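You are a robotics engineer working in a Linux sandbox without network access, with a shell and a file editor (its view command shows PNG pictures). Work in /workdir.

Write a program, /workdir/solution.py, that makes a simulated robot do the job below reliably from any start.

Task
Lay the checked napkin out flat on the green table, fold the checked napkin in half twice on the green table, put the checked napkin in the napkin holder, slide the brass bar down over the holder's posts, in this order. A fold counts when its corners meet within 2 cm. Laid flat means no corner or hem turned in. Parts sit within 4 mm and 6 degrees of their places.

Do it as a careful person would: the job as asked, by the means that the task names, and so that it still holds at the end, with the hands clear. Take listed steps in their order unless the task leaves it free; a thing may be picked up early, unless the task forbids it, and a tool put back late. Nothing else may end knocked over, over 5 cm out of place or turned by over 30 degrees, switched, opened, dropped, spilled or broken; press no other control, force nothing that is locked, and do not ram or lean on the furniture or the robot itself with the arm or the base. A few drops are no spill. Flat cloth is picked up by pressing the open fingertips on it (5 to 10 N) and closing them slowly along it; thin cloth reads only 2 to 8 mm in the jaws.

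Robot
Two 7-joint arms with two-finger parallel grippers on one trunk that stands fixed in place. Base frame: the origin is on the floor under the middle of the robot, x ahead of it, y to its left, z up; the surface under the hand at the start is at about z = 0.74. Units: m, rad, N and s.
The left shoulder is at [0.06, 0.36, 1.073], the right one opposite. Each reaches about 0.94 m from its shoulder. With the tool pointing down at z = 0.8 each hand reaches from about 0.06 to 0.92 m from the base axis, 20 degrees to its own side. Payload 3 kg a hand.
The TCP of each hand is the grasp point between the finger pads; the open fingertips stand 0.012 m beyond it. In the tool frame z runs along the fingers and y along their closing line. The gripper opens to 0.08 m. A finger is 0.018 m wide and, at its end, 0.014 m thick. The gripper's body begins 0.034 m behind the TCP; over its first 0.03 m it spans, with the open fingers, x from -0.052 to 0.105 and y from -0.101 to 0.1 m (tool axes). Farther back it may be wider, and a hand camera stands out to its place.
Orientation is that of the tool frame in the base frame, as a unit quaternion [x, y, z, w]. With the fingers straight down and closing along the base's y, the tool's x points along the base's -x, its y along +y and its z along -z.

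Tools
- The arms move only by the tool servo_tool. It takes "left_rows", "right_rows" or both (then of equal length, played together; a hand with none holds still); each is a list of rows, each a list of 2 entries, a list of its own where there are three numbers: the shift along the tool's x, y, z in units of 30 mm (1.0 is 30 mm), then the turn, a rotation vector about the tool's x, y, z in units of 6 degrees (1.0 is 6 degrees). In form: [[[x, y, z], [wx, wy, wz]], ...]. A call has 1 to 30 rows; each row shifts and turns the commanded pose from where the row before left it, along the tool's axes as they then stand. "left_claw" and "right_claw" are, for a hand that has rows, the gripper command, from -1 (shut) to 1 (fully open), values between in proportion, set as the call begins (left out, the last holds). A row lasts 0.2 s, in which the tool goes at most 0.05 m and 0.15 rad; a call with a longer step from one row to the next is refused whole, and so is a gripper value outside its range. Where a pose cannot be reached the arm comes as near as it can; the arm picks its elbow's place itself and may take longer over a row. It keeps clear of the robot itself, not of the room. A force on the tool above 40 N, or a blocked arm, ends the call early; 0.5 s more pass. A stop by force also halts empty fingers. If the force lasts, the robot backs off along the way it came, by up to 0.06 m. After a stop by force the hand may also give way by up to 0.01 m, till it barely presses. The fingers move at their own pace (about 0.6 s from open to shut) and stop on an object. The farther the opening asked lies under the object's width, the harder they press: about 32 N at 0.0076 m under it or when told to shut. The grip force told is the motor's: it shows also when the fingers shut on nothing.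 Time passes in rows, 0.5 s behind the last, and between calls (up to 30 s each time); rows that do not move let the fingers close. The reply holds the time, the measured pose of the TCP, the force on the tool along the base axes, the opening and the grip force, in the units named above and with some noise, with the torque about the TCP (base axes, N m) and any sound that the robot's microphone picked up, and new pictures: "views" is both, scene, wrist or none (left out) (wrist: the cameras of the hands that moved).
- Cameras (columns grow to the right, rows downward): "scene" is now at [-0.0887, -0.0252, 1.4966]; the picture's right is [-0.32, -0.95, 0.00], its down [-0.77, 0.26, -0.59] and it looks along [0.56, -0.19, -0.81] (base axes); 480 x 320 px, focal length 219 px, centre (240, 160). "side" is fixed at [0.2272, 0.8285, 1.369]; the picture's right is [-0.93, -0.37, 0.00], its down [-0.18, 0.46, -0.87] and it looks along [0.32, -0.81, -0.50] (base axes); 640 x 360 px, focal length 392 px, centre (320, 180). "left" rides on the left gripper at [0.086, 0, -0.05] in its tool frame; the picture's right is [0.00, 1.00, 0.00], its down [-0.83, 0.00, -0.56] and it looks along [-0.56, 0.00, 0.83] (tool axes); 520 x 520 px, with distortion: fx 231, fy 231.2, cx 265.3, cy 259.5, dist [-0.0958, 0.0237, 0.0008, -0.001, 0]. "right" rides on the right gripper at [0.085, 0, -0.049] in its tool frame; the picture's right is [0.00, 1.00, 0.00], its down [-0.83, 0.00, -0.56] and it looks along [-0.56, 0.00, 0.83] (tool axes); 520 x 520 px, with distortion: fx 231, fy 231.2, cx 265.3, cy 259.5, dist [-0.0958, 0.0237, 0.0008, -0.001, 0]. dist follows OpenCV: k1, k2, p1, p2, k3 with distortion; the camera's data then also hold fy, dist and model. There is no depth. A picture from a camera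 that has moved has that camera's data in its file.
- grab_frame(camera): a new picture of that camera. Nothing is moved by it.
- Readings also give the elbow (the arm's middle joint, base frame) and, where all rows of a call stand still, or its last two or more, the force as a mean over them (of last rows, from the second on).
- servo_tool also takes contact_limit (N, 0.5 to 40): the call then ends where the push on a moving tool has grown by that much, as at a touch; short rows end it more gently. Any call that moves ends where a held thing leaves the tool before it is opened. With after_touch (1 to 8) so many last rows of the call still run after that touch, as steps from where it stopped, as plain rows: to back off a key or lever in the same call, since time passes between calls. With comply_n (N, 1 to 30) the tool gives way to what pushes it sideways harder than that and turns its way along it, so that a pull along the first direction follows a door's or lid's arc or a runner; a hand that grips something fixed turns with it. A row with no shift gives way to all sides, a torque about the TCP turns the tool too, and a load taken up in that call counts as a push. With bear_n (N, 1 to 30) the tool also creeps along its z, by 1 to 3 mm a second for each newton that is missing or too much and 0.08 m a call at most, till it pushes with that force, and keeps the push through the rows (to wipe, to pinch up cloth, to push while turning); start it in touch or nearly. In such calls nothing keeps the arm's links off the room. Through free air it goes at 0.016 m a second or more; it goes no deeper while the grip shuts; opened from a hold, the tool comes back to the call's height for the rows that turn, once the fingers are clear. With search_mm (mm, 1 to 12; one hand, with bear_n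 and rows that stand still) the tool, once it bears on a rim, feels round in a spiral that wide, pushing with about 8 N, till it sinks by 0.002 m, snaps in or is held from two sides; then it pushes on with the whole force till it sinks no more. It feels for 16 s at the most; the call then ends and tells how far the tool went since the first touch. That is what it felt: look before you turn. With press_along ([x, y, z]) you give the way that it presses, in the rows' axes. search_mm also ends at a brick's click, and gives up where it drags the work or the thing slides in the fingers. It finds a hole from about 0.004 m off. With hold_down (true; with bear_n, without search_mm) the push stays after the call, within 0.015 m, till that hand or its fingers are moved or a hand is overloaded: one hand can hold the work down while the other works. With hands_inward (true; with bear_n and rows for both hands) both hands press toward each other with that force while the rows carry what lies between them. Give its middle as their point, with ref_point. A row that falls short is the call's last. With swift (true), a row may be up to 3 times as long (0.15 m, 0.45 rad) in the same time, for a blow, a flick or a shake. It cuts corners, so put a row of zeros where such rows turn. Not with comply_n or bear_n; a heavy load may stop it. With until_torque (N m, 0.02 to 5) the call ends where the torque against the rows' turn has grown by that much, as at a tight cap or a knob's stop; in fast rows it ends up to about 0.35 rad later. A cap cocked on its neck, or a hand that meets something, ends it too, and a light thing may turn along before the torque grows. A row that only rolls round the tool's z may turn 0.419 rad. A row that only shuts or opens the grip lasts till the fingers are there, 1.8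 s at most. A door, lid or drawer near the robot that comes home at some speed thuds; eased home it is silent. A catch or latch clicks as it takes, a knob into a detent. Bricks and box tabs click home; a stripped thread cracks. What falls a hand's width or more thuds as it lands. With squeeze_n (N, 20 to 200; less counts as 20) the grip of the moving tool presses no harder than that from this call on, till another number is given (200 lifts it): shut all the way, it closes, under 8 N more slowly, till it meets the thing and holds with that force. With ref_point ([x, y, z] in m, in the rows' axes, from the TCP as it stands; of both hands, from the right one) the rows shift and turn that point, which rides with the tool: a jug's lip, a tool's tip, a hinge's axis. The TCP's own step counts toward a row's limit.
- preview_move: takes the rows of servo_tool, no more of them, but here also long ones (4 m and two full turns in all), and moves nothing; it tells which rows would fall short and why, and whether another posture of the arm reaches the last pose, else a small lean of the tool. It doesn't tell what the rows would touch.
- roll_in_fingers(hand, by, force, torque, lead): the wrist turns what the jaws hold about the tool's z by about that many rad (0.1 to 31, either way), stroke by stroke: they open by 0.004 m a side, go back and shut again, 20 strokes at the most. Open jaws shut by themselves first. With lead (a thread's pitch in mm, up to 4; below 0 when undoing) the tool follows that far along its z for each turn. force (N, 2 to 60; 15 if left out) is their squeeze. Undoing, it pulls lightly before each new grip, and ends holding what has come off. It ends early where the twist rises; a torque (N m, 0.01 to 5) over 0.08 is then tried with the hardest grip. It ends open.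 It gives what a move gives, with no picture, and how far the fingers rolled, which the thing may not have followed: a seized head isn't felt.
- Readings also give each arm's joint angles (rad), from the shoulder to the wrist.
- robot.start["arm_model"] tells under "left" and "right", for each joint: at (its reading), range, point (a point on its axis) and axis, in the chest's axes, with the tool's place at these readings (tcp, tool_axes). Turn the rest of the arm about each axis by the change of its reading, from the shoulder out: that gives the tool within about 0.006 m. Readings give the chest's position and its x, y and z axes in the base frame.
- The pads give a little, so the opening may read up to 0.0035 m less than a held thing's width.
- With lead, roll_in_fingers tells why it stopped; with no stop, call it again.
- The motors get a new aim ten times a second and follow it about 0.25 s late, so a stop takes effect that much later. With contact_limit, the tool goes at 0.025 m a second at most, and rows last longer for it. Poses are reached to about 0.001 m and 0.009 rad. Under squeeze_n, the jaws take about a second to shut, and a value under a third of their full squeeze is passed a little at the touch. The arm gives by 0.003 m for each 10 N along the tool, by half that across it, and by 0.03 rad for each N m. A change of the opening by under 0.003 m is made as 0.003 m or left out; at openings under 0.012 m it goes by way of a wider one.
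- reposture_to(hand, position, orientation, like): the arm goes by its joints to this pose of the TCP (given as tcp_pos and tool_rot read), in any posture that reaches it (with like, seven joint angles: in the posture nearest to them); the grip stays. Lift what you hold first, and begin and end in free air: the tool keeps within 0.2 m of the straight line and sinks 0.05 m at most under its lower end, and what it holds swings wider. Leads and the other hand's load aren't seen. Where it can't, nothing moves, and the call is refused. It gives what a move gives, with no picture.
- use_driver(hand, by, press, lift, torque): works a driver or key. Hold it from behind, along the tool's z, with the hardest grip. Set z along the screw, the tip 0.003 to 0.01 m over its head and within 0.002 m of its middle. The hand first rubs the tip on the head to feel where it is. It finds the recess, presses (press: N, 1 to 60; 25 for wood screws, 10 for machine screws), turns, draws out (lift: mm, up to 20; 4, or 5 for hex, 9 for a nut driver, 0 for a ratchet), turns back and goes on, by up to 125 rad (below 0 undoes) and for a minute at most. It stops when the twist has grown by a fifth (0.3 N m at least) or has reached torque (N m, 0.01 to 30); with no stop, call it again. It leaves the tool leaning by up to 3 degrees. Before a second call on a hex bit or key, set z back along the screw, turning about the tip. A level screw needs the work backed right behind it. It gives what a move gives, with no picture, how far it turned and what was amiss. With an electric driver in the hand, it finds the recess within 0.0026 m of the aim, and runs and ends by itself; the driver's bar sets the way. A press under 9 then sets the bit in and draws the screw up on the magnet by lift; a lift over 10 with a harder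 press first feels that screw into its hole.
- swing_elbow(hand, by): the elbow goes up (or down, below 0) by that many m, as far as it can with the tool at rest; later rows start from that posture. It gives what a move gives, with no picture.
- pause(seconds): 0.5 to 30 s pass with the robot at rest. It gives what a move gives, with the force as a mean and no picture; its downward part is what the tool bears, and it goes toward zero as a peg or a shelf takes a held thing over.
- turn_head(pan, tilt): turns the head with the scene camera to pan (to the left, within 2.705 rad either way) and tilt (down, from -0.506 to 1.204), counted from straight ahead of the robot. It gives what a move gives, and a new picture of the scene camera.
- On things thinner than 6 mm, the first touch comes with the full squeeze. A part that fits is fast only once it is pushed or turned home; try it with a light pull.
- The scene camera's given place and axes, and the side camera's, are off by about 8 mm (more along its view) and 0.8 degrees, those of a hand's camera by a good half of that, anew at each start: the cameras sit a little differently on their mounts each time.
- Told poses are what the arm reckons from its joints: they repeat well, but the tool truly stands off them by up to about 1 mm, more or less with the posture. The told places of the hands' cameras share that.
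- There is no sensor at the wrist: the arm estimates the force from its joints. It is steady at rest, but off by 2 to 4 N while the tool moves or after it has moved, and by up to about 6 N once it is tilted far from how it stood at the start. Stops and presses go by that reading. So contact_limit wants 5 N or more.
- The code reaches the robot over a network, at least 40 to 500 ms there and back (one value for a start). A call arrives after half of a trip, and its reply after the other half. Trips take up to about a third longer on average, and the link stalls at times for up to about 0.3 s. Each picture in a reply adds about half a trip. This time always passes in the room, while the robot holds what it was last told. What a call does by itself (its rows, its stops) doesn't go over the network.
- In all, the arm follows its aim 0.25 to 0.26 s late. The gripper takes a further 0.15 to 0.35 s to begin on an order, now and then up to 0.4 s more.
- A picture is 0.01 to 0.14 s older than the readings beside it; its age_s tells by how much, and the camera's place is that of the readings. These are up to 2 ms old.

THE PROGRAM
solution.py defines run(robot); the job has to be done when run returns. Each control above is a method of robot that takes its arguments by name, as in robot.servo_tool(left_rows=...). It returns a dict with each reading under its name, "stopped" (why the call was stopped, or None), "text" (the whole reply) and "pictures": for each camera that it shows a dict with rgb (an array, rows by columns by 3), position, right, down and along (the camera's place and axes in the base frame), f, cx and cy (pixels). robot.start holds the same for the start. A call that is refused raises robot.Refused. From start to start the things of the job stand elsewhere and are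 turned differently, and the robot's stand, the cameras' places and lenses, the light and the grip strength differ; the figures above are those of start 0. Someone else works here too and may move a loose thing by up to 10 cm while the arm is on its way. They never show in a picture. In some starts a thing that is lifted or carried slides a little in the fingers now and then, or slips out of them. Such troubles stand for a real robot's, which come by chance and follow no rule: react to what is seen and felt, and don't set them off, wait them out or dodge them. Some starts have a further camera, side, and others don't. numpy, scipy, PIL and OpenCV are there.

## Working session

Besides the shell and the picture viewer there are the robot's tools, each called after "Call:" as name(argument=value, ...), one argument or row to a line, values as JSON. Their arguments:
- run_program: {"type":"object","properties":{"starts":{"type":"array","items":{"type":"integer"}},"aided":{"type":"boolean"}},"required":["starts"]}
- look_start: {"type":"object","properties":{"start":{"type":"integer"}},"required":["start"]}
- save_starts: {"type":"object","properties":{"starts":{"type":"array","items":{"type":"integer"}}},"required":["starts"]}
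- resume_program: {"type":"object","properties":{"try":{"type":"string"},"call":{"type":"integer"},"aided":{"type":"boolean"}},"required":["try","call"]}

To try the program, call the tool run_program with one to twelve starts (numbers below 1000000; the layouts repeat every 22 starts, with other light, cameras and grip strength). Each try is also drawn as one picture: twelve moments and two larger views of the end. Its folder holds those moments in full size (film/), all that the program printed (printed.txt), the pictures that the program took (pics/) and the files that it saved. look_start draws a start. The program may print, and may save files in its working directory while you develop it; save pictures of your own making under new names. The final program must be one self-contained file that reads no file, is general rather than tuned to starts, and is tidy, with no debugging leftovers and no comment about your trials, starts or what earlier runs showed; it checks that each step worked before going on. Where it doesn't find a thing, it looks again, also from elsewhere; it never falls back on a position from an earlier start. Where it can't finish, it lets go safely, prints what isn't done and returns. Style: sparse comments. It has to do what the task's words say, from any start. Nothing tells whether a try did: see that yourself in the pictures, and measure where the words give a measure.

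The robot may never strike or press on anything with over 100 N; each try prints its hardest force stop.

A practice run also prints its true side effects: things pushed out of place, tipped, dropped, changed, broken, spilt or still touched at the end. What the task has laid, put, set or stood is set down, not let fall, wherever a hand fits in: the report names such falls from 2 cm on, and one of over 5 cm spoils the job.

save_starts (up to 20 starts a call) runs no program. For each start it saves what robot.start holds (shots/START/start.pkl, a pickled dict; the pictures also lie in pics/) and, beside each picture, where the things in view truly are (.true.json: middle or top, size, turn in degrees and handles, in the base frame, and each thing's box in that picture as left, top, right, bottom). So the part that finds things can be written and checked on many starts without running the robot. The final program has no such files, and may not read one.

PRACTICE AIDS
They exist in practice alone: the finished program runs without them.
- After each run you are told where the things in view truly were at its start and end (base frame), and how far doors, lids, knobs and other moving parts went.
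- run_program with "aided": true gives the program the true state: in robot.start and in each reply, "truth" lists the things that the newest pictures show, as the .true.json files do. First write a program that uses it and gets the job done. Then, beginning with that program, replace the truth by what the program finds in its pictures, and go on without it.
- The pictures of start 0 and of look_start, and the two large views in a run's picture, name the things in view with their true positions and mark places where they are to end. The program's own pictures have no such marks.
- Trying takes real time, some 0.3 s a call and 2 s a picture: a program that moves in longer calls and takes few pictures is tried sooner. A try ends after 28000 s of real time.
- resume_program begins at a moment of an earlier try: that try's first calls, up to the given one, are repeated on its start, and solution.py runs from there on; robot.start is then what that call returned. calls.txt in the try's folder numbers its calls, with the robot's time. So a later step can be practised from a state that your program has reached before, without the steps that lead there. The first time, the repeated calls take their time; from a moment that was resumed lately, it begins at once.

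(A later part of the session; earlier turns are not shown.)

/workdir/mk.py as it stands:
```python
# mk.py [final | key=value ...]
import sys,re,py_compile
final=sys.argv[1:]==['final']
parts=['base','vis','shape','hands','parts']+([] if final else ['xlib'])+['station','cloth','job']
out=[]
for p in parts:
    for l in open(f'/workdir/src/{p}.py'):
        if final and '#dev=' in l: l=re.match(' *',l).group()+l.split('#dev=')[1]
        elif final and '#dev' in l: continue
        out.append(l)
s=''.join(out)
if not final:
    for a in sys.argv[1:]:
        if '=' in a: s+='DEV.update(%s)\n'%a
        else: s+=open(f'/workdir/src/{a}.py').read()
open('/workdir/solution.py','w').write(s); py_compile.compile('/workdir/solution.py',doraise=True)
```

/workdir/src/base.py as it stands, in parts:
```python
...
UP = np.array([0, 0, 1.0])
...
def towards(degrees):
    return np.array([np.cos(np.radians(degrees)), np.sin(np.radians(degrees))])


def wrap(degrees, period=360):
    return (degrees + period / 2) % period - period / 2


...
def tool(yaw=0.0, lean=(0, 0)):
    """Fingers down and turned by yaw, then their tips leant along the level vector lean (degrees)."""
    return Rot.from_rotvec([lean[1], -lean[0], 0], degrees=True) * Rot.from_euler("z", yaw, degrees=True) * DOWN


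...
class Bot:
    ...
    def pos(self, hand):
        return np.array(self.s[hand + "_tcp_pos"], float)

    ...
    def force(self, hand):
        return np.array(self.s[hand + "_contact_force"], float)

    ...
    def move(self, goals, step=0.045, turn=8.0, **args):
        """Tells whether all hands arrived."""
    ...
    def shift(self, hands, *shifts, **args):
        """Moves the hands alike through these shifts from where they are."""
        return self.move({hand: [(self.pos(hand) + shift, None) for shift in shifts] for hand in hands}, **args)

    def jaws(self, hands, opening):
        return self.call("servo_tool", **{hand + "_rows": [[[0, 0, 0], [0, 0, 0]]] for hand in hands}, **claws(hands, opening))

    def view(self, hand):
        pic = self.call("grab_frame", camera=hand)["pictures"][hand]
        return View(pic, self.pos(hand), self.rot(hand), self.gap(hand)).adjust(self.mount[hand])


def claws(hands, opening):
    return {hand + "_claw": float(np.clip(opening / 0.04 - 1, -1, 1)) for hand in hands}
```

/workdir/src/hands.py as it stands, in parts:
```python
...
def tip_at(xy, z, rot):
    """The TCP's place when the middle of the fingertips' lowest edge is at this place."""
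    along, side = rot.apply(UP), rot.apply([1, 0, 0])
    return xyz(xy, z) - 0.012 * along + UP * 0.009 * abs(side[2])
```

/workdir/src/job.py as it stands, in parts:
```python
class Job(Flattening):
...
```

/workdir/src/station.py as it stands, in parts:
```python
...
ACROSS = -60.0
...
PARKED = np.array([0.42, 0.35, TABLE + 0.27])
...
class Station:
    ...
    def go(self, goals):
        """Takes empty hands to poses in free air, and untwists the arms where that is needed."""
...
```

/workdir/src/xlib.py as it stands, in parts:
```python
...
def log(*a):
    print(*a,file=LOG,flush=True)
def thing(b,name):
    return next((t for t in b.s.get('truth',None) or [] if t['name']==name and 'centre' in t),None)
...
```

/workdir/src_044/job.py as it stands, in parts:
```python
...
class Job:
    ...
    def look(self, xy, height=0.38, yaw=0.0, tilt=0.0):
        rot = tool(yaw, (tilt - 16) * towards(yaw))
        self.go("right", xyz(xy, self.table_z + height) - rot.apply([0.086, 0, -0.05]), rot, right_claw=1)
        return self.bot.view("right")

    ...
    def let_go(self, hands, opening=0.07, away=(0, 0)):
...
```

```bash
cd /workdir && cut -c1-200 runs/047_start7/log.txt | grep -v "^   part"
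```

```text
FOUND napkin holder (array([ 0.443, -0.021,  0.773]), 89.35767287803492) [  0.7  -1.  -10.6  -0.6]
REPOSTURE right [0.325 0.042 0.938] [0.325 0.042 0.938]
MOUNT [-0.001 -0.002 -0.001 -0.004  0.006 -0.008]
FOUND napkin holder (array([ 0.442, -0.021,  0.774]), 89.85495549636501) [-0.2 -0.8 -9.8 -0.1]
FOUND brass bar (array([0.267, 0.074, 0.763]), 77.45435547118402) [ 0.  -0.3  6.3  0.5]
LAYOUT 0.19799924320983261 [ 0.293 -0.354]
FOUND napkin holder (array([ 0.442, -0.021,  0.774]), 89.8513486839171) [-0.3 -0.7 -9.7 -0.1]
FOUND brass bar (array([0.267, 0.073, 0.764]), 77.45564139890395) [-0.1 -0.6  6.7  0.5]
   contrast 0.60
   INHAND [2.056 1.605 0.037] [ 0.016 -2.206 -0.211] [-1.6 -2.3  7.7 -0.5] 0.0258
bar taken t55 | r [0.264 0.059 0.766] Fz1.6 g0.0258 33.2
   contrast 0.60
   INHAND [-1.107 -0.577  1.382] [-0.003  1.295 -0.085] [-0.1 -1.6  9.   0.2] 0.0258
   holder 0.58 [-0.5 -0.3 -8.9 -0.1]
   hover 0 0 (array([ 0.,  1., 49.]), 1.0)
   !! 35 servo_tool 62.8 stopped in row 10 (right hand): the held thing left the tool; the commanded pose is now the measured one
bar down t63 | r [ 0.443 -0.034  0.803] Fz3.3 g0.0 25.4
   holder 0.71 [-0.2  0.1 -8.4 -0.1]
FOUND napkin holder (array([ 0.442, -0.021,  0.774]), 89.94684789167032) [-0.3 -0.8 -9.9 -0.1]
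FOUND brass bar (array([ 0.442, -0.026,  0.779]), 90.62295833216366) [ 0.  -5.9 -2.4 -0.4]
END 4 real 75 t 81
```

Call:
run_program(
  starts=[0,1,2,3,4,5,6,8,9,10,11,12],
  aided=true,
)

```text
start 0: the program ran to its end; ended at 104 s after 59 calls; force stops 0; side effects: none; picture: runs/048_start0/film.png
truly, at the start (base frame, m): checked napkin middle [0.598, -0.769, 0.763], its own corners [[0.69, -0.733, 0.741], [0.639, -0.831, 0.746], [0.643, -0.822, 0.763], [0.462, -0.673, 0.743]], 22% lying open; green table top [0.646, -0.3, 0.74], turned -90.0 degrees; napkin holder top [0.492, -0.02, 0.756], turned -90.0 degrees; brass bar middle [0.327, -0.02, 0.757], turned -90.0 degrees; napkin holder middle [0.492, -0.02, 0.784], turned -90.0 degrees; slim maple board middle [0.455, -0.02, 0.745], turned -90.0 degrees
truly, at the end (base frame, m): checked napkin middle [0.598, -0.769, 0.763], its own corners [[0.69, -0.733, 0.741], [0.639, -0.831, 0.746], [0.643, -0.822, 0.763], [0.462, -0.673, 0.743]], 22% lying open; green table top [0.646, -0.3, 0.74], turned -90.0 degrees; napkin holder top [0.492, -0.015, 0.756], turned -90.0 degrees; brass bar middle [0.492, -0.013, 0.781], turned -90.0 degrees; napkin holder middle [0.492, -0.015, 0.784], turned -90.0 degrees; slim maple board middle [0.455, -0.02, 0.745], turned -90.0 degrees

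start 1: the program ran to its end; ended at 178 s after 111 calls; force stops 0; side effects: none; picture: runs/048_start1/film.png
truly, at the start (base frame, m): checked napkin middle [0.519, -0.756, 0.76], its own corners [[0.61, -0.705, 0.741], [0.564, -0.824, 0.752], [0.56, -0.811, 0.757], [0.453, -0.69, 0.741]], 25% lying open; green table top [0.596, -0.35, 0.74], turned -90.0 degrees; napkin holder top [0.442, -0.07, 0.756], turned -90.0 degrees; brass bar middle [0.277, -0.07, 0.757], turned -90.0 degrees; napkin holder middle [0.442, -0.07, 0.784], turned -90.0 degrees; slim maple board middle [0.405, -0.07, 0.745], turned -90.0 degrees
truly, at the end (base frame, m): checked napkin middle [0.519, -0.756, 0.76], its own corners [[0.61, -0.705, 0.741], [0.564, -0.824, 0.752], [0.56, -0.811, 0.757], [0.453, -0.69, 0.741]], 25% lying open; green table top [0.596, -0.35, 0.74], turned -90.0 degrees; napkin holder top [0.442, -0.06, 0.756], turned -90.0 degrees; brass bar middle [0.441, -0.059, 0.781], turned -90.0 degrees; napkin holder middle [0.442, -0.06, 0.784], turned -90.0 degrees; slim maple board middle [0.405, -0.07, 0.745], turned -90.0 degrees
Stopped: the bar did not go over the posts. Not done: sliding the bar over the posts.

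start 2: the program ran to its end; ended at 171 s after 90 calls; force stops 0; side effects: none; picture: runs/048_start2/film.png
truly, at the start (base frame, m): checked napkin middle [0.547, -0.731, 0.76], its own corners [[0.65, -0.701, 0.741], [0.567, -0.777, 0.741], [0.573, -0.781, 0.778], [0.492, -0.62, 0.741]], 26% lying open; green table top [0.596, -0.3, 0.74], turned -90.0 degrees; napkin holder top [0.442, -0.02, 0.756], turned -90.0 degrees; brass bar middle [0.277, -0.02, 0.757], turned -90.0 degrees; napkin holder middle [0.442, -0.02, 0.784], turned -90.0 degrees; slim maple board middle [0.405, -0.02, 0.745], turned -90.0 degrees
truly, at the end (base frame, m): checked napkin middle [0.547, -0.731, 0.76], its own corners [[0.65, -0.701, 0.741], [0.567, -0.777, 0.741], [0.573, -0.781, 0.778], [0.492, -0.62, 0.741]], 26% lying open; green table top [0.596, -0.3, 0.74], turned -90.0 degrees; napkin holder top [0.442, -0.019, 0.756], turned -90.0 degrees; brass bar middle [0.442, -0.018, 0.781], turned -90.0 degrees; napkin holder middle [0.442, -0.019, 0.784], turned -90.0 degrees; slim maple board middle [0.405, -0.02, 0.745], turned -90.0 degrees
Stopped: the bar did not go over the posts. Not done: sliding the bar over the posts.

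start 3: the program ran to its end; ended at 138 s after 85 calls; force stops 0; side effects: none; picture: runs/048_start3/film.png
truly, at the start (base frame, m): checked napkin middle [0.598, -0.76, 0.76], its own corners [[0.698, -0.708, 0.741], [0.639, -0.82, 0.741], [0.624, -0.823, 0.756], [0.471, -0.656, 0.741]], 29% lying open; green table top [0.596, -0.3, 0.74], turned -90.0 degrees; napkin holder top [0.442, -0.02, 0.756], turned -90.0 degrees; brass bar middle [0.277, -0.02, 0.757], turned -90.0 degrees; napkin holder middle [0.442, -0.02, 0.784], turned -90.0 degrees; slim maple board middle [0.405, -0.02, 0.745], turned -90.0 degrees
truly, at the end (base frame, m): checked napkin middle [0.598, -0.76, 0.76], its own corners [[0.698, -0.708, 0.741], [0.639, -0.82, 0.741], [0.624, -0.823, 0.756], [0.471, -0.656, 0.741]], 29% lying open; green table top [0.596, -0.3, 0.74], turned -90.0 degrees; napkin holder top [0.441, -0.015, 0.756], turned -89.0 degrees; brass bar middle [0.441, -0.014, 0.781], turned -90.0 degrees; napkin holder middle [0.441, -0.015, 0.784], turned -89.0 degrees; slim maple board middle [0.405, -0.02, 0.745], turned -90.0 degrees

start 4: the program ran to its end; ended at 101 s after 58 calls; force stops 0; side effects: none; picture: runs/048_start4/film.png
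truly, at the start (base frame, m): checked napkin middle [0.512, -0.759, 0.76], its own corners [[0.605, -0.699, 0.741], [0.573, -0.81, 0.742], [0.557, -0.847, 0.756], [0.433, -0.661, 0.741]], 26% lying open; green table top [0.596, -0.35, 0.74], turned -90.0 degrees; napkin holder top [0.442, -0.07, 0.756], turned -90.0 degrees; brass bar middle [0.258, 0.023, 0.757], turned -99.0 degrees; napkin holder middle [0.442, -0.07, 0.784], turned -90.0 degrees; slim maple board middle [0.405, -0.07, 0.745], turned -90.0 degrees
truly, at the end (base frame, m): checked napkin middle [0.512, -0.759, 0.76], its own corners [[0.605, -0.699, 0.741], [0.573, -0.81, 0.742], [0.557, -0.847, 0.756], [0.433, -0.661, 0.741]], 26% lying open; green table top [0.596, -0.35, 0.74], turned -90.0 degrees; napkin holder top [0.442, -0.066, 0.756], turned -90.0 degrees; brass bar middle [0.442, -0.064, 0.781], turned -90.0 degrees; napkin holder middle [0.442, -0.066, 0.784], turned -90.0 degrees; slim maple board middle [0.405, -0.07, 0.745], turned -90.0 degrees

start 5: the program ran to its end; ended at 178 s after 114 calls; force stops 0; side effects: none; picture: runs/048_start5/film.png
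truly, at the start (base frame, m): checked napkin middle [0.522, -0.798, 0.762], its own corners [[0.618, -0.765, 0.741], [0.561, -0.866, 0.741], [0.542, -0.876, 0.783], [0.425, -0.684, 0.741]], 27% lying open; green table top [0.596, -0.35, 0.74], turned -90.0 degrees; napkin holder top [0.442, -0.07, 0.756], turned -90.0 degrees; brass bar middle [0.277, -0.07, 0.757], turned -90.0 degrees; napkin holder middle [0.442, -0.07, 0.784], turned -90.0 degrees; slim maple board middle [0.405, -0.07, 0.745], turned -90.0 degrees
truly, at the end (base frame, m): checked napkin middle [0.522, -0.798, 0.762], its own corners [[0.618, -0.765, 0.741], [0.561, -0.866, 0.741], [0.542, -0.876, 0.783], [0.425, -0.684, 0.741]], 27% lying open; green table top [0.596, -0.35, 0.74], turned -90.0 degrees; napkin holder top [0.442, -0.052, 0.756], turned -90.0 degrees; brass bar middle [0.442, -0.052, 0.781], turned -90.0 degrees; napkin holder middle [0.442, -0.052, 0.784], turned -90.0 degrees; slim maple board middle [0.405, -0.07, 0.745], turned -90.0 degrees
Stopped: the bar did not go over the posts. Not done: sliding the bar over the posts.

start 6: the program ran to its end; ended at 96 s after 56 calls; force stops 0; side effects: none; picture: runs/048_start6/film.png
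truly, at the start (base frame, m): checked napkin middle [0.574, -0.739, 0.761], its own corners [[0.666, -0.684, 0.743], [0.623, -0.794, 0.74], [0.603, -0.833, 0.766], [0.486, -0.656, 0.741]], 23% lying open; green table top [0.646, -0.3, 0.74], turned -90.0 degrees; napkin holder top [0.492, -0.02, 0.756], turned -90.0 degrees; brass bar middle [0.315, 0.0, 0.757], turned -94.0 degrees; napkin holder middle [0.492, -0.02, 0.784], turned -90.0 degrees; slim maple board middle [0.455, -0.02, 0.745], turned -90.0 degrees
truly, at the end (base frame, m): checked napkin middle [0.574, -0.739, 0.761], its own corners [[0.666, -0.684, 0.743], [0.623, -0.794, 0.74], [0.603, -0.833, 0.766], [0.486, -0.656, 0.741]], 23% lying open; green table top [0.646, -0.3, 0.74], turned -90.0 degrees; napkin holder top [0.492, -0.019, 0.756], turned -90.0 degrees; brass bar middle [0.491, -0.018, 0.781], turned -90.0 degrees; napkin holder middle [0.492, -0.019, 0.784], turned -90.0 degrees; slim maple board middle [0.455, -0.02, 0.745], turned -90.0 degrees

start 8: the program ran to its end; ended at 125 s after 71 calls; force stops 0; side effects: none; picture: runs/048_start8/film.png
truly, at the start (base frame, m): checked napkin middle [0.583, -0.72, 0.763], its own corners [[0.674, -0.669, 0.741], [0.669, -0.782, 0.741], [0.634, -0.823, 0.755], [0.493, -0.645, 0.741]], 27% lying open; green table top [0.646, -0.3, 0.74], turned -90.0 degrees; napkin holder top [0.492, -0.02, 0.756], turned -90.0 degrees; brass bar middle [0.327, -0.02, 0.757], turned -90.0 degrees; napkin holder middle [0.492, -0.02, 0.784], turned -90.0 degrees; slim maple board middle [0.455, -0.02, 0.745], turned -90.0 degrees
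truly, at the end (base frame, m): checked napkin middle [0.583, -0.72, 0.763], its own corners [[0.674, -0.669, 0.741], [0.669, -0.782, 0.741], [0.634, -0.823, 0.755], [0.493, -0.645, 0.741]], 27% lying open; green table top [0.646, -0.3, 0.74], turned -90.0 degrees; napkin holder top [0.492, -0.02, 0.756], turned -90.0 degrees; brass bar middle [0.356, -0.011, 0.757], turned -88.0 degrees; slim maple board middle [0.455, -0.02, 0.745], turned -90.0 degrees; napkin holder middle [0.492, -0.02, 0.784], turned -90.0 degrees
Stopped: the bar did not go over the posts. Not done: sliding the bar over the posts.

start 9: the program ran to its end; ended at 134 s after 73 calls; force stops 0; side effects: none; picture: runs/048_start9/film.png
truly, at the start (base frame, m): checked napkin middle [0.631, -0.789, 0.763], its own corners [[0.723, -0.776, 0.747], [0.648, -0.866, 0.741], [0.667, -0.858, 0.761], [0.587, -0.676, 0.741]], 21% lying open; green table top [0.596, -0.35, 0.74], turned -90.0 degrees; napkin holder top [0.442, -0.07, 0.756], turned -90.0 degrees; brass bar middle [0.277, -0.07, 0.757], turned -90.0 degrees; napkin holder middle [0.442, -0.07, 0.784], turned -90.0 degrees; slim maple board middle [0.405, -0.07, 0.745], turned -90.0 degrees
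truly, at the end (base frame, m): checked napkin middle [0.631, -0.789, 0.763], its own corners [[0.723, -0.776, 0.747], [0.648, -0.866, 0.741], [0.667, -0.858, 0.761], [0.587, -0.676, 0.741]], 21% lying open; green table top [0.596, -0.35, 0.74], turned -90.0 degrees; napkin holder top [0.442, -0.07, 0.756], turned -90.0 degrees; brass bar middle [0.298, -0.071, 0.757], turned -90.0 degrees; slim maple board middle [0.405, -0.07, 0.745], turned -90.0 degrees; napkin holder middle [0.442, -0.07, 0.784], turned -90.0 degrees
Stopped: the bar did not go over the posts. Not done: sliding the bar over the posts.

start 10: the program ran to its end; ended at 154 s after 91 calls; force stops 0; side effects: none; picture: runs/048_start10/film.png
truly, at the start (base frame, m): checked napkin middle [0.623, -0.721, 0.76], its own corners [[0.719, -0.656, 0.741], [0.673, -0.779, 0.757], [0.659, -0.769, 0.754], [0.512, -0.626, 0.741]], 28% lying open; green table top [0.646, -0.3, 0.74], turned -90.0 degrees; napkin holder top [0.492, -0.02, 0.756], turned -90.0 degrees; brass bar middle [0.316, 0.005, 0.757], turned -76.0 degrees; napkin holder middle [0.492, -0.02, 0.784], turned -90.0 degrees; slim maple board middle [0.455, -0.02, 0.745], turned -90.0 degrees
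truly, at the end (base frame, m): checked napkin middle [0.623, -0.721, 0.76], its own corners [[0.719, -0.656, 0.741], [0.673, -0.779, 0.757], [0.659, -0.769, 0.754], [0.512, -0.626, 0.741]], 28% lying open; green table top [0.646, -0.3, 0.74], turned -90.0 degrees; napkin holder top [0.492, -0.006, 0.756], turned -90.0 degrees; brass bar middle [0.491, -0.004, 0.781], turned -90.0 degrees; napkin holder middle [0.492, -0.006, 0.784], turned -90.0 degrees; slim maple board middle [0.455, -0.02, 0.745], turned -90.0 degrees

start 11: the program ran to its end; ended at 142 s after 71 calls; force stops 0; side effects: none; picture: runs/048_start11/film.png
truly, at the start (base frame, m): checked napkin middle [0.56, -0.775, 0.759], its own corners [[0.645, -0.724, 0.741], [0.623, -0.835, 0.761], [0.604, -0.877, 0.741], [0.488, -0.697, 0.741]], 27% lying open; green table top [0.596, -0.35, 0.74], turned -90.0 degrees; napkin holder top [0.442, -0.07, 0.756], turned -90.0 degrees; brass bar middle [0.277, -0.07, 0.757], turned -90.0 degrees; napkin holder middle [0.442, -0.07, 0.784], turned -90.0 degrees; slim maple board middle [0.405, -0.07, 0.745], turned -90.0 degrees
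truly, at the end (base frame, m): checked napkin middle [0.56, -0.775, 0.759], its own corners [[0.645, -0.724, 0.741], [0.623, -0.835, 0.761], [0.604, -0.877, 0.741], [0.488, -0.697, 0.741]], 27% lying open; green table top [0.596, -0.35, 0.74], turned -90.0 degrees; napkin holder top [0.442, -0.07, 0.756], turned -90.0 degrees; brass bar middle [0.307, -0.071, 0.757], turned -89.0 degrees; slim maple board middle [0.405, -0.07, 0.745], turned -90.0 degrees; napkin holder middle [0.442, -0.07, 0.784], turned -90.0 degrees
Stopped: the bar did not go over the posts. Not done: sliding the bar over the posts.

start 12: the program ran to its end; ended at 165 s after 95 calls; force stops 1, the hardest at 46 N; side effects: none; picture: runs/048_start12/film.png
truly, at the start (base frame, m): checked napkin middle [0.524, -0.735, 0.759], its own corners [[0.623, -0.712, 0.741], [0.545, -0.81, 0.741], [0.542, -0.845, 0.758], [0.48, -0.639, 0.741]], 26% lying open; green table top [0.646, -0.3, 0.74], turned -90.0 degrees; napkin holder top [0.492, -0.02, 0.756], turned -90.0 degrees; brass bar middle [0.327, -0.02, 0.757], turned -90.0 degrees; napkin holder middle [0.492, -0.02, 0.784], turned -90.0 degrees; slim maple board middle [0.455, -0.02, 0.745], turned -90.0 degrees
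truly, at the end (base frame, m): checked napkin middle [0.524, -0.735, 0.759], its own corners [[0.623, -0.712, 0.741], [0.545, -0.81, 0.741], [0.542, -0.845, 0.758], [0.48, -0.639, 0.741]], 26% lying open; green table top [0.646, -0.3, 0.74], turned -90.0 degrees; napkin holder top [0.496, -0.013, 0.756], turned -90.0 degrees; brass bar middle [0.511, -0.003, 0.787], turned -90.0 degrees; napkin holder middle [0.496, -0.013, 0.784], turned -90.0 degrees; slim maple board middle [0.455, -0.02, 0.745], turned -90.0 degrees
Stopped: the brass bar was not found. Not done: sliding the bar over the posts.
```

```bash
cd /workdir && for s in 0 1 8; do echo == $s; grep -v "^   part" runs/048_start$s/log.txt | sed -n '/LAYOUT/,$p' | cut -c1-150 | sed 's/(array(//; s/the commanded pose is now the measured one//' | head -44; done
```

```text
== 0
LAYOUT 0.24880434498738727 [ 0.293 -0.381]
FOUND napkin holder [ 0.491, -0.019,  0.774]), 90.16166074067992) [ -1.1   0.7 -10.4   0.2]
FOUND brass bar [ 0.326, -0.02 ,  0.763]), 90.28030087575347) [-0.9  0.4  6.   0.3]
   contrast 0.59
   INHAND [ 2.723  1.523 -2.716] [ 0.001 -2.881  0.32 ] [-1.5 -1.2  8.9  0.4] 0.0257
bar taken t52 | r [ 0.327 -0.034  0.764] Fz0.0 g0.0257 32.4
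   contrast 0.60
   INHAND [-0.356 -1.102  0.486] [-0.003  0.309 -0.123] [-0.7 -0.4  8.6  0.3] 0.0257
   holder 0.58 [-1.   1.5 -9.3  0.2]
   hover 0 0 [ 0.,  2., 50.]), 0.0)
   !! 33 servo_tool 61.3 stopped in row 12 (right hand): the force on the tool changed by as much as was asked; the commanded pose now lies on the row
bar down t61 | r [ 0.492 -0.031  0.788] Fz-0.8 g0.0257 32.4
FOUND napkin holder [ 0.491, -0.018,  0.774]), 90.18642799652096) [ -1.1   0.4 -10.2   0.2]
FOUND brass bar [ 0.492, -0.011,  0.779]), 90.23729013127692) [-1.1  5.5 -2.2  0.2]
   contrast 0.53
   INHAND [ 8.733  0.457 -5.077] [-0.001 -0.113 -0.036] [-1.1 -1.   5.   0.2] 0.026
bar taken t86 | r [ 0.492 -0.026  0.781] Fz1.2 g0.026 32.3
   contrast 0.60
   INHAND [ 0.021 -0.192 -0.189] [ 0.001 -0.131  0.062] [-0.2 -1.3  4.9  0.2] 0.026
   holder 0.59 [-0.8  0.9 -8.9  0.2]
   hover 0 0 [ 0.,  1., 53.]), 0.0)
   !! 52 servo_tool 93.4 stopped in row 12 (right hand): the force on the tool changed by as much as was asked; the commanded pose now lies on the row
bar down t93 | r [ 0.492 -0.022  0.78 ] Fz1.3 g0.026 32.5
FOUND napkin holder [ 0.491, -0.014,  0.774]), 90.17281210762559) [ -1.    0.7 -10.3   0.2]
FOUND brass bar [ 0.491, -0.008,  0.779]), 90.22735441601738) [-1.1  4.6 -2.2  0.2]
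END 4 real 120 t 104
== 1
LAYOUT 0.19856802904529966 [ 0.293 -0.402]
FOUND napkin holder [ 0.441, -0.07 ,  0.774]), 90.07600817022939) [ -0.9   0.4 -10.    0.1]
FOUND brass bar [ 0.276, -0.07 ,  0.764]), 90.19039254069635) [-0.9  0.3  6.9  0.2]
   contrast 0.58
   INHAND [1.074 2.343 1.583] [ 0.015 -1.771  0.116] [-2.  -1.5  6.1  0.2] 0.0258
bar taken t51 | r [ 0.276 -0.085  0.766] Fz2.2 g0.0258 23.9
   !! 29 servo_tool 52.3 stopped in row 5 (right hand): the held thing left the tool; 
   holder 0.25 [-6.2  0.6 -9.8  0.2]
FOUND napkin holder [ 0.441, -0.07 ,  0.774]), 90.11493139020452) [-0.7  0.2 -9.8  0.1]
FOUND brass bar [ 0.274, -0.071,  0.764]), 90.85872755973908) [-0.7  0.1  6.7 -0.1]
   contrast 0.58
   INHAND [1.617 2.173 1.746] [ 0.023 -1.585  0.139] [-1.6 -2.   6.3 -0.2] 0.0258
bar taken t69 | r [ 0.275 -0.086  0.766] Fz1.9 g0.0258 24.6
   contrast 0.60
   INHAND [-0.021 -0.893 -2.174] [ 0.006 -0.915 -0.299] [-1.4 -1.   8.4  0.1] 0.0258
   holder 0.59 [-1.1  0.8 -8.5  0.1]
   hover 0 0 [ 0.,  3., 49.]), 0.0)
   !! 45 servo_tool 78.0 stopped in row 12 (right hand): the force on the tool changed by as much as was asked; the commanded pose now lies on the row
bar down t78 | r [ 0.442 -0.083  0.79 ] Fz-1.2 g0.0258 23.9
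FOUND napkin holder [ 0.441, -0.069,  0.774]), 90.10454049554825) [ -1.   -0.  -10.    0.1]
FOUND brass bar [ 0.441, -0.062,  0.779]), 90.45275471265006) [-0.2  5.5 -2.3  0.5]
   contrast 0.40
   INHAND [ 8.766  1.983 -5.509] [ 0.002 -0.381 -0.012] [-2.  -1.8  5.1  0.3] 0.0258
bar taken t102 | r [ 0.441 -0.078  0.78 ] Fz1.0 g0.0258 24.4
   !! 60 servo_tool 103.3 stopped in row 5 (right hand): the held thing left the tool; 
   holder 0.70 [-1.3  0.4 -8.5  0.1]
FOUND napkin holder [ 0.441, -0.068,  0.774]), 90.14104882696131) [ -1.   -0.  -10.    0.1]
FOUND brass bar [ 0.44 , -0.062,  0.779]), 90.35190869431736) [-0.6  5.2 -2.3  0.4]
   contrast 0.39
   INHAND [ 7.548  0.901 -0.726] [ 0.003  2.039 -0.544] [-1.2 -1.8  0.3 -0.1] 0.0258
bar taken t120 | r [ 0.441 -0.076  0.78 ] Fz0.6 g0.0258 23.8
   contrast 0.46
   INHAND [ 0.807  0.879 -4.14 ] [-0.002 -1.708  0.455] [-1.4 -1.5  4.5 -0.2] 0.0258
   holder 0.61 [-1.5  0.8 -8.6  0.2]
   hover 0 0 [ 0.,  2., 53.]), 0.0)
bar down t127 | r [ 0.442 -0.073  0.781] Fz3.5 g0.0258 24.3
FOUND napkin holder [ 0.441, -0.066,  0.774]), 90.22223541903551) [-1.1  0.3 -9.9  0.2]
FOUND brass bar [ 0.441, -0.059,  0.779]), 90.32004806155297) [-0.8  5.9 -2.4  0.3]
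   contrast 0.41
   INHAND [ 7.371 -0.175  4.146] [-0.007  3.526 -1.092] [ 0.2 -2.3 -4.6 -0.5] 0.0258
bar taken t144 | r [ 0.441 -0.074  0.78 ] Fz0.9 g0.0258 23.6
   contrast 0.45
   INHAND [ 0.746  1.3   -8.994] [-0.    -2.912  0.937] [-1.5 -0.8  3.6 -0. ] 0.0258
   holder 0.62 [-1.2  1.1 -8.6  0.2]
== 8
LAYOUT 0.24985593073364817 [ 0.293 -0.383]
FOUND napkin holder [ 0.493, -0.02 ,  0.774]), 90.02768359933937) [  0.7  -0.5 -10.1   0. ]
FOUND brass bar [ 0.328, -0.02 ,  0.763]), 90.08219468584896) [ 0.6 -0.2  6.5  0.1]
   !! 26 servo_tool 47.5 stopped in row 4 (right hand): the force on the tool changed by as much as was asked; the commanded pose now lies on the row'
bar taken t48 | r [ 0.327 -0.034  0.778] Fz-0.2 g0.0419 0.3
FOUND napkin holder [ 0.493, -0.02 ,  0.774]), 90.06572247846783) [  1.3  -0.3 -10.2   0.1]
FOUND brass bar [ 0.356, -0.011,  0.764]), 92.36140034001248) [ 0.5 -0.3  6.6  0.4]
   !! 36 servo_tool 63.9 stopped in row 4 (right hand): the force on the tool changed by as much as was asked; the commanded pose now lies on the row'
bar taken t64 | r [ 0.357 -0.026  0.785] Fz0.0 g0.0419 0.1
FOUND napkin holder [ 0.488, -0.013,  0.789]), 89.95431363620656) [-4.1  6.8  5.3 -0. ]
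FOUND brass bar [ 0.356, -0.011,  0.764]), 92.38136261268791) [ 0.4 -0.1  6.7  0.4]
   !! 44 servo_tool 78.3 stopped in row 4 (right hand): the force on the tool changed by as much as was asked; the commanded pose now lies on the row'
bar taken t78 | r [ 0.358 -0.026  0.784] Fz1.9 g0.0419 0.1
FOUND napkin holder [ 0.493, -0.02 ,  0.774]), 90.1256416678759) [  1.   -0.2 -10.1   0.1]
FOUND brass bar [ 0.356, -0.011,  0.764]), 92.37576166045855) [ 0.5 -0.3  6.5  0.4]
   !! 52 servo_tool 92.7 stopped in row 4 (right hand): the force on the tool changed by as much as was asked; the commanded pose now lies on the row'
bar taken t93 | r [ 0.356 -0.027  0.785] Fz2.7 g0.0419 0.0
FOUND napkin holder [ 0.488, -0.013,  0.789]), 89.97020825138719) [-3.9  6.8  5.3 -0. ]
FOUND brass bar [ 0.356, -0.011,  0.763]), 92.37716783876022) [ 0.4 -0.1  6.2  0.4]
   !! 60 servo_tool 107.1 stopped in row 3 (right hand): the force on the tool changed by as much as was asked; the commanded pose now lies on the row
bar taken t107 | r [ 0.356 -0.026  0.785] Fz2.6 g0.0419 0.2
FOUND napkin holder [ 0.493, -0.02 ,  0.774]), 90.11442135020287) [ 1.2  0.1 -9.8  0.1]
FOUND brass bar [ 0.357, -0.011,  0.764]), 92.38033275679413) [ 0.6 -0.3  6.8  0.4]
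   !! 68 servo_tool 121.5 stopped in row 3 (right hand): the force on the tool changed by as much as was asked; the commanded pose now lies on the row
bar taken t122 | r [ 0.357 -0.026  0.785] Fz1.2 g0.0419 0.0
END 3 real 126 t 125
```

```bash
cd /workdir && for s in 0 1 2 3 4 5 6 8 9 10 11 12; do echo "$s: $(grep -E 'bar taken|left the tool|hover|bar down' runs/048_start$s/log.txt | sed -E 's/bar taken.* g([0-9.]+) ([0-9.]+)/T(\1,\2)/; s/.*stopped in (row [0-9]+).*left the tool.*/SLIP \1/; s/ *hover (.*) \(array\(\[(.*)\]\).*/H[\2]/; s/bar down.*r \[.* ([0-9.]+) *\] Fz.*/D\1/' | tr -s ' ' | tr '\n' ' ')"; done; grep -l "left the tool" runs/*/log.txt | tr '\n' ' '; grep -v "^   part" runs/048_start12/log.txt | tail -22 | cut -c1-170
```

```text
0: T(0.0257,32.4) H[ 0., 2., 50.] D0.788 T(0.026,32.3) H[ 0., 1., 53.] D0.78 
1: T(0.0258,23.9) SLIP row 5 T(0.0258,24.6) H[ 0., 3., 49.] D0.79 T(0.0258,24.4) SLIP row 5 T(0.0258,23.8) H[ 0., 2., 53.] D0.781 T(0.0258,23.6) H[ 0., 2., 54.] D0.797 H[ 0., 2., 51.] D0.797 T(0.0258,24.3) SLIP row 5 
2: T(0.0255,42.9) H[ 0., 2., 50.] D0.79 T(0.0259,43.3) T(0.0259,42.8) T(0.0259,42.9) T(0.0259,42.7) T(0.0259,43.5) 
3: T(0.0257,26.1) H[ 0., 2., 50.] SLIP row 5 D0.824 T(0.026,25.9) H[-4., 2., 72.] D0.815 H[-4., 4., 62.] D0.816 T(0.026,25.9) H[ 0., 2., 50.] D0.773 
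4: T(0.0258,38.3) H[ 0., 2., 51.] D0.79 T(0.0258,37.9) H[ 0., 1., 50.] D0.779 
5: T(0.0258,34.3) H[ 0., 1., 51.] D0.79 T(0.0259,34.1) H[ 0., 2., 51.] D0.781 T(0.0259,33.8) H[ 0., 2., 51.] D0.78 T(0.0259,34.7) H[ 1., 2., 51.] D0.78 T(0.0259,33.5) H[ 0., 2., 51.] D0.78 T(0.0259,34.2) H[ 0., 2., 51.] D0.78 
6: T(0.0258,24.1) H[ 0., 3., 49.] D0.789 T(0.0258,23.5) 
8: T(0.0419,0.3) T(0.0419,0.1) T(0.0419,0.1) T(0.0419,0.0) T(0.0419,0.2) T(0.0419,0.0) 
9: T(0.0258,28.2) SLIP row 8 T(0.0417,0.1) T(0.0416,0.0) T(0.0417,0.1) T(0.0417,0.1) T(0.0417,0.0) 
10: T(0.0258,32.8) H[ 0., 2., 50.] D0.791 T(0.0258,33.1) H[ 0., 2., 52.] D0.78 T(0.0258,33.2) H[-1., 2., 52.] D0.781 T(0.0258,32.6) H[ 0., 2., 53.] D0.78 
11: T(0.0418,0.1) T(0.0418,0.1) T(0.0418,0.1) T(0.0418,0.0) T(0.0418,0.2) T(0.0418,0.2) 
12: T(0.0258,44.1) H[ 0., 2., 49.] D0.789 T(0.0258,43.4) H[ 0., 2., 53.] D0.781 T(0.0258,43.2) T(0.0258,44.3) 
runs/006_start5/log.txt runs/007_start14/log.txt runs/008_start2/log.txt runs/021_start1/log.txt runs/021_start14/log.txt runs/031_start2/log.txt runs/037_start2/log.txt runs/046_start7/log.txt runs/047_start7/log.txt runs/048_start1/log.txt runs/048_start3/log.txt runs/048_start9/log.txt    INHAND [4.342 0.736 3.332] [-0.007  0.354  0.004] [-0.7 -0.1 -3.5  0.4] 0.0258
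bar taken t82 | r [ 0.495 -0.027  0.781] Fz-0.2 g0.0258 43.4
   contrast 0.47
   INHAND [ 4.538 -1.436 -7.936] [-0.003 -0.649 -0.186] [ 1.5 -1.6  5.9  0.2] 0.0258
   holder 0.59 [ 0.9 -0.  -8.5  0.2]
   hover 0 0 (array([ 0.,  2., 53.]), 0.0)
bar down t89 | r [ 0.495 -0.025  0.781] Fz6.0 g0.0258 44.4
FOUND napkin holder (array([ 0.495, -0.017,  0.774]), 90.27845209008454) [ 1.4  0.2 -9.7  0.3]
FOUND brass bar (array([ 0.496, -0.007,  0.772]), 90.48139689125337) [ 1.   8.1 -8.7  0.5]
   contrast 0.33
bar taken t106 | r [ 0.496 -0.022  0.774] Fz0.1 g0.0258 43.2
FOUND napkin holder (array([ 0.496, -0.017,  0.774]), 90.2779353374687) [ 1.7  0.1 -9.7  0.3]
FOUND brass bar (array([ 0.497, -0.007,  0.772]), 90.29814594556456) [ 1.9  7.8 -8.5  0.3]
   contrast 0.39
   INHAND [10.61   2.017  1.308] [ 0.006 -2.494  0.144] [-1.2 -2.3 -7.3  0.3] 0.0258
bar taken t123 | r [ 0.497 -0.022  0.774] Fz3.7 g0.0258 44.3
   contrast 0.15
   holder 0.58 [ 1.8  0.8 -8.7  0.2]
   !! 75 servo_tool 126.4 stopped in row 4 (right hand): the force on the tool passed its limit at 46 N (the readings are from after the stop); the commanded pose is now 
   !! 76 servo_tool 127.5 stopped in row 3 (right hand): the force on the tool changed by as much as was asked; the commanded pose now lies on the row's line, as far alon
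FOUND napkin holder (array([ 0.498, -0.013,  0.774]), 90.33112665641862) [ 2.1  0.1 -9.5  0.3]
END 3 real 190 t 165
```

```bash
cd /workdir && cat > src/xgrip.py <<'E'
def run(robot):
    j=Job(robot); b=j.bot
    j.go({"left": (PARKED, tool(ACROSS))})
    j.look(np.array([0.33,-0.02]),0.3)
    V=dict(A=(16,.018,.012),B=(0,0,.0125),C=(20,.004,.013))
    for i in range(12):
        k='BCA'[i%3]; lean,shift,depth=V[k]
        t=thing(b,'brass bar'); top=np.array(t['centre'])+[0,0,.007]; angle=wrap(t['yaw']-90,180)+90
        rot=tool(angle,-lean*towards(angle)); p=tip_at(top[:2]-shift*towards(angle),top[2]-depth,rot)
        b.move({'right':(p+.025*UP,rot)},**claws(['right'],.042))
        if not b.move({'right':(p,rot)},step=.005,contact_limit=8):
            log(k,'blocked'); b.shift(['right'],.05*UP); b.view('right'); continue
        b.jaws(['right'],0); g=b.s['right_grip_force']; p=b.pos('right'); f0=b.force('right')[2]
        ok=b.move({'right':[(p+.086*UP,None),(p+[0,.1,.086],None),(p+[0,0,.086],None)]},step=.02)
        if ok:
            b.view('right'); t=thing(b,'brass bar')
            log(k,'held',g,'Fz',f0,b.force('right')[2],((np.array(t['centre'])+[0,0,.007]-top-(b.pos('right')-p))*1000).round(0),t['tilt'])
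            b.move({'right':(p+.01*UP,None)},step=.02); b.move({'right':(p,None)},step=.005,contact_limit=8)
        else: log(k,'SLIP',g,b.pos('right')-p)
        j.let_go(['right'],.042); b.view('right')
E
python3 mk.py xgrip guard
```

```text
(no output)
```

Call:
run_program(
  starts=[1,3,6,7,2,0],
  aided=true,
)

```text
start 1: the program ran to its end; ended at 158 s after 114 calls; force stops 0; side effects: none; picture: runs/049_start1/film.png
truly, at the start (base frame, m): checked napkin middle [0.519, -0.756, 0.76], its own corners [[0.61, -0.705, 0.741], [0.564, -0.824, 0.752], [0.56, -0.811, 0.757], [0.453, -0.69, 0.741]], 25% lying open; green table top [0.596, -0.35, 0.74], turned -90.0 degrees; napkin holder top [0.442, -0.07, 0.756], turned -90.0 degrees; brass bar middle [0.277, -0.07, 0.757], turned -90.0 degrees; napkin holder middle [0.442, -0.07, 0.784], turned -90.0 degrees; slim maple board middle [0.405, -0.07, 0.745], turned -90.0 degrees
truly, at the end (base frame, m): checked napkin middle [0.519, -0.756, 0.76], its own corners [[0.61, -0.705, 0.741], [0.564, -0.824, 0.752], [0.56, -0.811, 0.757], [0.453, -0.69, 0.741]], 25% lying open; green table top [0.596, -0.35, 0.74], turned -90.0 degrees; napkin holder top [0.442, -0.07, 0.756], turned -90.0 degrees; brass bar middle [0.289, -0.01, 0.757], turned -90.0 degrees; slim maple board middle [0.405, -0.07, 0.745], turned -90.0 degrees; napkin holder middle [0.442, -0.07, 0.784], turned -90.0 degrees

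start 3: the program ran to its end; ended at 168 s after 117 calls; force stops 0; side effects: none; picture: runs/049_start3/film.png
truly, at the start (base frame, m): checked napkin middle [0.598, -0.76, 0.76], its own corners [[0.698, -0.708, 0.741], [0.639, -0.82, 0.741], [0.624, -0.823, 0.756], [0.471, -0.656, 0.741]], 29% lying open; green table top [0.596, -0.3, 0.74], turned -90.0 degrees; napkin holder top [0.442, -0.02, 0.756], turned -90.0 degrees; brass bar middle [0.277, -0.02, 0.757], turned -90.0 degrees; napkin holder middle [0.442, -0.02, 0.784], turned -90.0 degrees; slim maple board middle [0.405, -0.02, 0.745], turned -90.0 degrees
truly, at the end (base frame, m): checked napkin middle [0.598, -0.76, 0.76], its own corners [[0.698, -0.708, 0.741], [0.639, -0.82, 0.741], [0.624, -0.823, 0.756], [0.471, -0.656, 0.741]], 29% lying open; green table top [0.596, -0.3, 0.74], turned -90.0 degrees; napkin holder top [0.442, -0.02, 0.756], turned -90.0 degrees; brass bar middle [0.286, 0.058, 0.757], turned -91.0 degrees; slim maple board middle [0.405, -0.02, 0.745], turned -90.0 degrees; napkin holder middle [0.442, -0.02, 0.784], turned -90.0 degrees

start 6: the program ran to its end; ended at 168 s after 123 calls; force stops 0; side effects: none; picture: runs/049_start6/film.png
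truly, at the start (base frame, m): checked napkin middle [0.574, -0.739, 0.761], its own corners [[0.666, -0.684, 0.743], [0.623, -0.794, 0.74], [0.603, -0.833, 0.766], [0.486, -0.656, 0.741]], 23% lying open; green table top [0.646, -0.3, 0.74], turned -90.0 degrees; napkin holder top [0.492, -0.02, 0.756], turned -90.0 degrees; brass bar middle [0.315, 0.0, 0.757], turned -94.0 degrees; napkin holder middle [0.492, -0.02, 0.784], turned -90.0 degrees; slim maple board middle [0.455, -0.02, 0.745], turned -90.0 degrees
truly, at the end (base frame, m): checked napkin middle [0.574, -0.739, 0.761], its own corners [[0.666, -0.684, 0.743], [0.623, -0.794, 0.74], [0.603, -0.833, 0.766], [0.486, -0.656, 0.741]], 23% lying open; green table top [0.646, -0.3, 0.74], turned -90.0 degrees; napkin holder top [0.492, -0.02, 0.756], turned -90.0 degrees; brass bar middle [0.311, 0.0, 0.757], turned -94.0 degrees; slim maple board middle [0.455, -0.02, 0.745], turned -90.0 degrees; napkin holder middle [0.492, -0.02, 0.784], turned -90.0 degrees

start 7: the program ran to its end; ended at 149 s after 105 calls; force stops 0; side effects: none; picture: runs/049_start7/film.png
truly, at the start (base frame, m): checked napkin middle [0.591, -0.734, 0.761], its own corners [[0.691, -0.693, 0.741], [0.62, -0.771, 0.74], [0.615, -0.762, 0.786], [0.457, -0.628, 0.741]], 29% lying open; green table top [0.596, -0.3, 0.74], turned -90.0 degrees; napkin holder top [0.442, -0.02, 0.756], turned -90.0 degrees; brass bar middle [0.267, 0.074, 0.757], turned -103.0 degrees; napkin holder middle [0.442, -0.02, 0.784], turned -90.0 degrees; slim maple board middle [0.405, -0.02, 0.745], turned -90.0 degrees
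truly, at the end (base frame, m): checked napkin middle [0.591, -0.734, 0.761], its own corners [[0.691, -0.693, 0.741], [0.62, -0.771, 0.74], [0.615, -0.762, 0.786], [0.457, -0.628, 0.741]], 29% lying open; green table top [0.596, -0.3, 0.74], turned -90.0 degrees; napkin holder top [0.442, -0.02, 0.756], turned -90.0 degrees; brass bar middle [0.236, 0.088, 0.754], turned -120.0 degrees; slim maple board middle [0.405, -0.02, 0.745], turned -90.0 degrees; napkin holder middle [0.442, -0.02, 0.784], turned -90.0 degrees

start 2: the program ran to its end; ended at 193 s after 123 calls; force stops 0; side effects: none; picture: runs/049_start2/film.png
truly, at the start (base frame, m): checked napkin middle [0.547, -0.731, 0.76], its own corners [[0.65, -0.701, 0.741], [0.567, -0.777, 0.741], [0.573, -0.781, 0.778], [0.492, -0.62, 0.741]], 26% lying open; green table top [0.596, -0.3, 0.74], turned -90.0 degrees; napkin holder top [0.442, -0.02, 0.756], turned -90.0 degrees; brass bar middle [0.277, -0.02, 0.757], turned -90.0 degrees; napkin holder middle [0.442, -0.02, 0.784], turned -90.0 degrees; slim maple board middle [0.405, -0.02, 0.745], turned -90.0 degrees
truly, at the end (base frame, m): checked napkin middle [0.547, -0.731, 0.76], its own corners [[0.65, -0.701, 0.741], [0.567, -0.777, 0.741], [0.573, -0.781, 0.778], [0.492, -0.62, 0.741]], 26% lying open; green table top [0.596, -0.3, 0.74], turned -90.0 degrees; napkin holder top [0.442, -0.02, 0.756], turned -90.0 degrees; brass bar middle [0.281, -0.019, 0.757], turned -90.0 degrees; slim maple board middle [0.405, -0.02, 0.745], turned -90.0 degrees; napkin holder middle [0.442, -0.02, 0.784], turned -90.0 degrees

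start 0: the program ran to its end; ended at 182 s after 123 calls; force stops 0; side effects: none; picture: runs/049_start0/film.png
truly, at the start (base frame, m): checked napkin middle [0.598, -0.769, 0.763], its own corners [[0.69, -0.733, 0.741], [0.639, -0.831, 0.746], [0.643, -0.822, 0.763], [0.462, -0.673, 0.743]], 22% lying open; green table top [0.646, -0.3, 0.74], turned -90.0 degrees; napkin holder top [0.492, -0.02, 0.756], turned -90.0 degrees; brass bar middle [0.327, -0.02, 0.757], turned -90.0 degrees; napkin holder middle [0.492, -0.02, 0.784], turned -90.0 degrees; slim maple board middle [0.455, -0.02, 0.745], turned -90.0 degrees
truly, at the end (base frame, m): checked napkin middle [0.598, -0.769, 0.763], its own corners [[0.69, -0.733, 0.741], [0.639, -0.831, 0.746], [0.643, -0.822, 0.763], [0.462, -0.673, 0.743]], 22% lying open; green table top [0.646, -0.3, 0.74], turned -90.0 degrees; napkin holder top [0.492, -0.02, 0.756], turned -90.0 degrees; brass bar middle [0.331, -0.016, 0.757], turned -90.0 degrees; slim maple board middle [0.455, -0.02, 0.745], turned -90.0 degrees; napkin holder middle [0.492, -0.02, 0.784], turned -90.0 degrees
```

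```bash
cd /workdir && for d in runs/049*; do echo == $d; grep -v "changed by as much" $d/log.txt | cut -c1-100; done
```

```text
== runs/049_start0
B held 31.9 Fz 1.6 -2.4 [0. 1. 0.] 0
C held 32.0 Fz 0.7 -1.5 [-1.  1.  0.] 0
A held 32.1 Fz 2.4 -1.3 [1. 1. 0.] 0
B held 32.0 Fz 0.4 -1.0 [ 0.  1. -0.] 0
C held 31.6 Fz 0.9 -1.4 [ 0.  1. -0.] 0
A held 31.9 Fz 1.2 -2.3 [0. 0. 1.] 0
B held 31.7 Fz 0.6 -1.6 [ 0. -1.  0.] 0
C held 31.8 Fz 1.2 -1.3 [-0. -0.  0.] 0
A held 32.2 Fz 1.5 -0.9 [ 0. -0.  0.] 0
B held 31.7 Fz 2.1 -1.9 [ 1. -0.  1.] 1
C held 31.8 Fz 1.3 -3.0 [ 1.  1. -1.] 0
A held 31.9 Fz 3.7 -2.4 [-0. -1. -0.] 0
== runs/049_start1
B held 23.7 Fz 0.7 -0.9 [1. 0. 0.] 0
C held 24.0 Fz 1.7 -1.0 [-1.  1.  0.] 0
A held 24.2 Fz 1.2 -1.1 [-0.  1.  0.] 0
B held 24.2 Fz 0.1 -2.4 [ 1. -0. -1.] 0
   !! 47 servo_tool 68.5 heard: thud / stopped in row 10 (right hand): the held thing left the tool;
C SLIP 24.2 [0.    0.092 0.086]
A held 24.1 Fz 2.6 -2.0 [ 0. -0. -4.] 2
B held 24.1 Fz 0.8 -1.3 [-1. -0.  0.] 0
   !! 74 servo_tool 104.5 stopped in row 4 (right hand): the held thing left the tool; the commanded
C SLIP 24.0 [-0.    -0.     0.057]
A held 24.2 Fz 1.3 -1.7 [1. 0. 1.] 0
   !! 91 servo_tool 127.7 stopped in row 6 (right hand): the held thing left the tool; the commanded
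B SLIP 23.8 [0.    0.017 0.086]
C held 23.8 Fz 0.0 -1.3 [-1.  0. -0.] 0
A held 24.3 Fz 1.8 -0.5 [1. 1. 0.] 0
== runs/049_start2
B held 42.8 Fz 1.9 -1.4 [1. 1. 0.] 0
C held 43.0 Fz 1.5 0.9 [-1.  0. -0.] 0
A held 43.6 Fz 2.3 -0.5 [ 0. -1.  0.] 0
B held 42.9 Fz 0.5 0.8 [-1.  0.  1.] 0
C held 43.2 Fz 0.7 -1.2 [ 1.  0. -1.] 0
A held 43.3 Fz 2.2 0.2 [-0.  0. -0.] 0
B held 42.8 Fz -0.3 -2.1 [ 0.  1. -0.] 0
C held 42.7 Fz 2.2 -0.4 [-0. -0. -0.] 0
A held 42.5 Fz 1.8 -0.9 [0. 0. 0.] 0
B held 43.1 Fz 2.2 -0.6 [-0.  0. -0.] 0
C held 43.2 Fz 1.4 -1.4 [-1.  0.  0.] 0
A held 43.4 Fz 1.7 -0.8 [-1.  0.  1.] 0
== runs/049_start3
B held 26.1 Fz 1.5 -1.9 [ 1. -1.  0.] 0
C held 25.5 Fz -0.1 -1.8 [ 1. -0.  0.] 0
A held 25.6 Fz 0.3 -3.0 [ 0.  0. -1.] 0
   !! 37 servo_tool 57.8 heard: thud / stopped in row 13 (right hand): the held thing left the tool;
B SLIP 25.9 [-0.     0.042  0.086]
C held 25.4 Fz 0.3 -2.6 [0. 1. 0.] 0
A held 26.1 Fz 1.4 -2.0 [0. 0. 0.] 0
B held 25.9 Fz 1.3 -2.5 [1. 1. 0.] 0
C held 26.2 Fz -0.7 -2.9 [ 0. -1.  0.] 0
A held 26.1 Fz 3.5 -1.0 [ 1. -0.  0.] 0
B held 26.2 Fz -0.2 -2.0 [1. 0. 0.] 0
   !! 104 servo_tool 151.2 stopped in row 4 (right hand): the held thing left the tool; the commande
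C SLIP 26.2 [-0.001 -0.     0.062]
A held 25.6 Fz -0.8 -1.7 [ 1. -0.  0.] 0
== runs/049_start6
B held 24.3 Fz 2.7 -2.5 [ 0. -0. -0.] 0
C held 24.5 Fz 3.1 -3.8 [-1.  0. -1.] 0
A held 23.8 Fz 3.8 -1.7 [-1.  0. -0.] 0
B held 23.4 Fz 0.2 0.3 [ 0. -0. -1.] 0
C held 24.1 Fz 2.3 -0.2 [-1. -0. -0.] 0
A held 24.2 Fz 1.9 0.1 [-0. -0.  0.] 0
B held 23.7 Fz 1.1 -0.1 [-0.  0.  0.] 0
C held 23.7 Fz 2.5 -0.7 [-0. -0. -0.] 0
A held 23.6 Fz 3.2 0.3 [ 1. -0. -1.] 0
B held 24.1 Fz 0.5 -2.1 [-0.  0.  0.] 0
C held 24.1 Fz 2.8 -0.6 [-1. -2.  0.] 0
A held 24.2 Fz 3.4 2.0 [-0.  1. -0.] 0
== runs/049_start7
B held 32.5 Fz 1.7 -0.4 [-1.  0.  0.] 0
   !! 17 servo_tool 28.3 stopped in row 4 (right hand): the held thing left the tool; the commanded 
C SLIP 33.1 [-0.001  0.001  0.066]
A held 32.8 Fz 2.6 -1.4 [-1.  0. -3.] 2
B held 32.7 Fz 2.8 1.2 [-0.  1. -1.] 0
   !! 44 servo_tool 66.5 stopped in row 5 (right hand): the held thing left the tool; the commanded 
C SLIP 32.5 [-0.001  0.     0.08 ]
A held 33.5 Fz 4.1 0.0 [-0.  0.  0.] 7
B held 32.3 Fz 5.2 -1.1 [-1.  1. -1.] 8
C blocked
A held 33.3 Fz 3.8 0.2 [0. 0. 0.] 7
B held 33.3 Fz 5.4 0.1 [-1.  1. -2.] 7
C blocked
A held 32.7 Fz 5.7 0.3 [ 0. -0. -4.] 3
```

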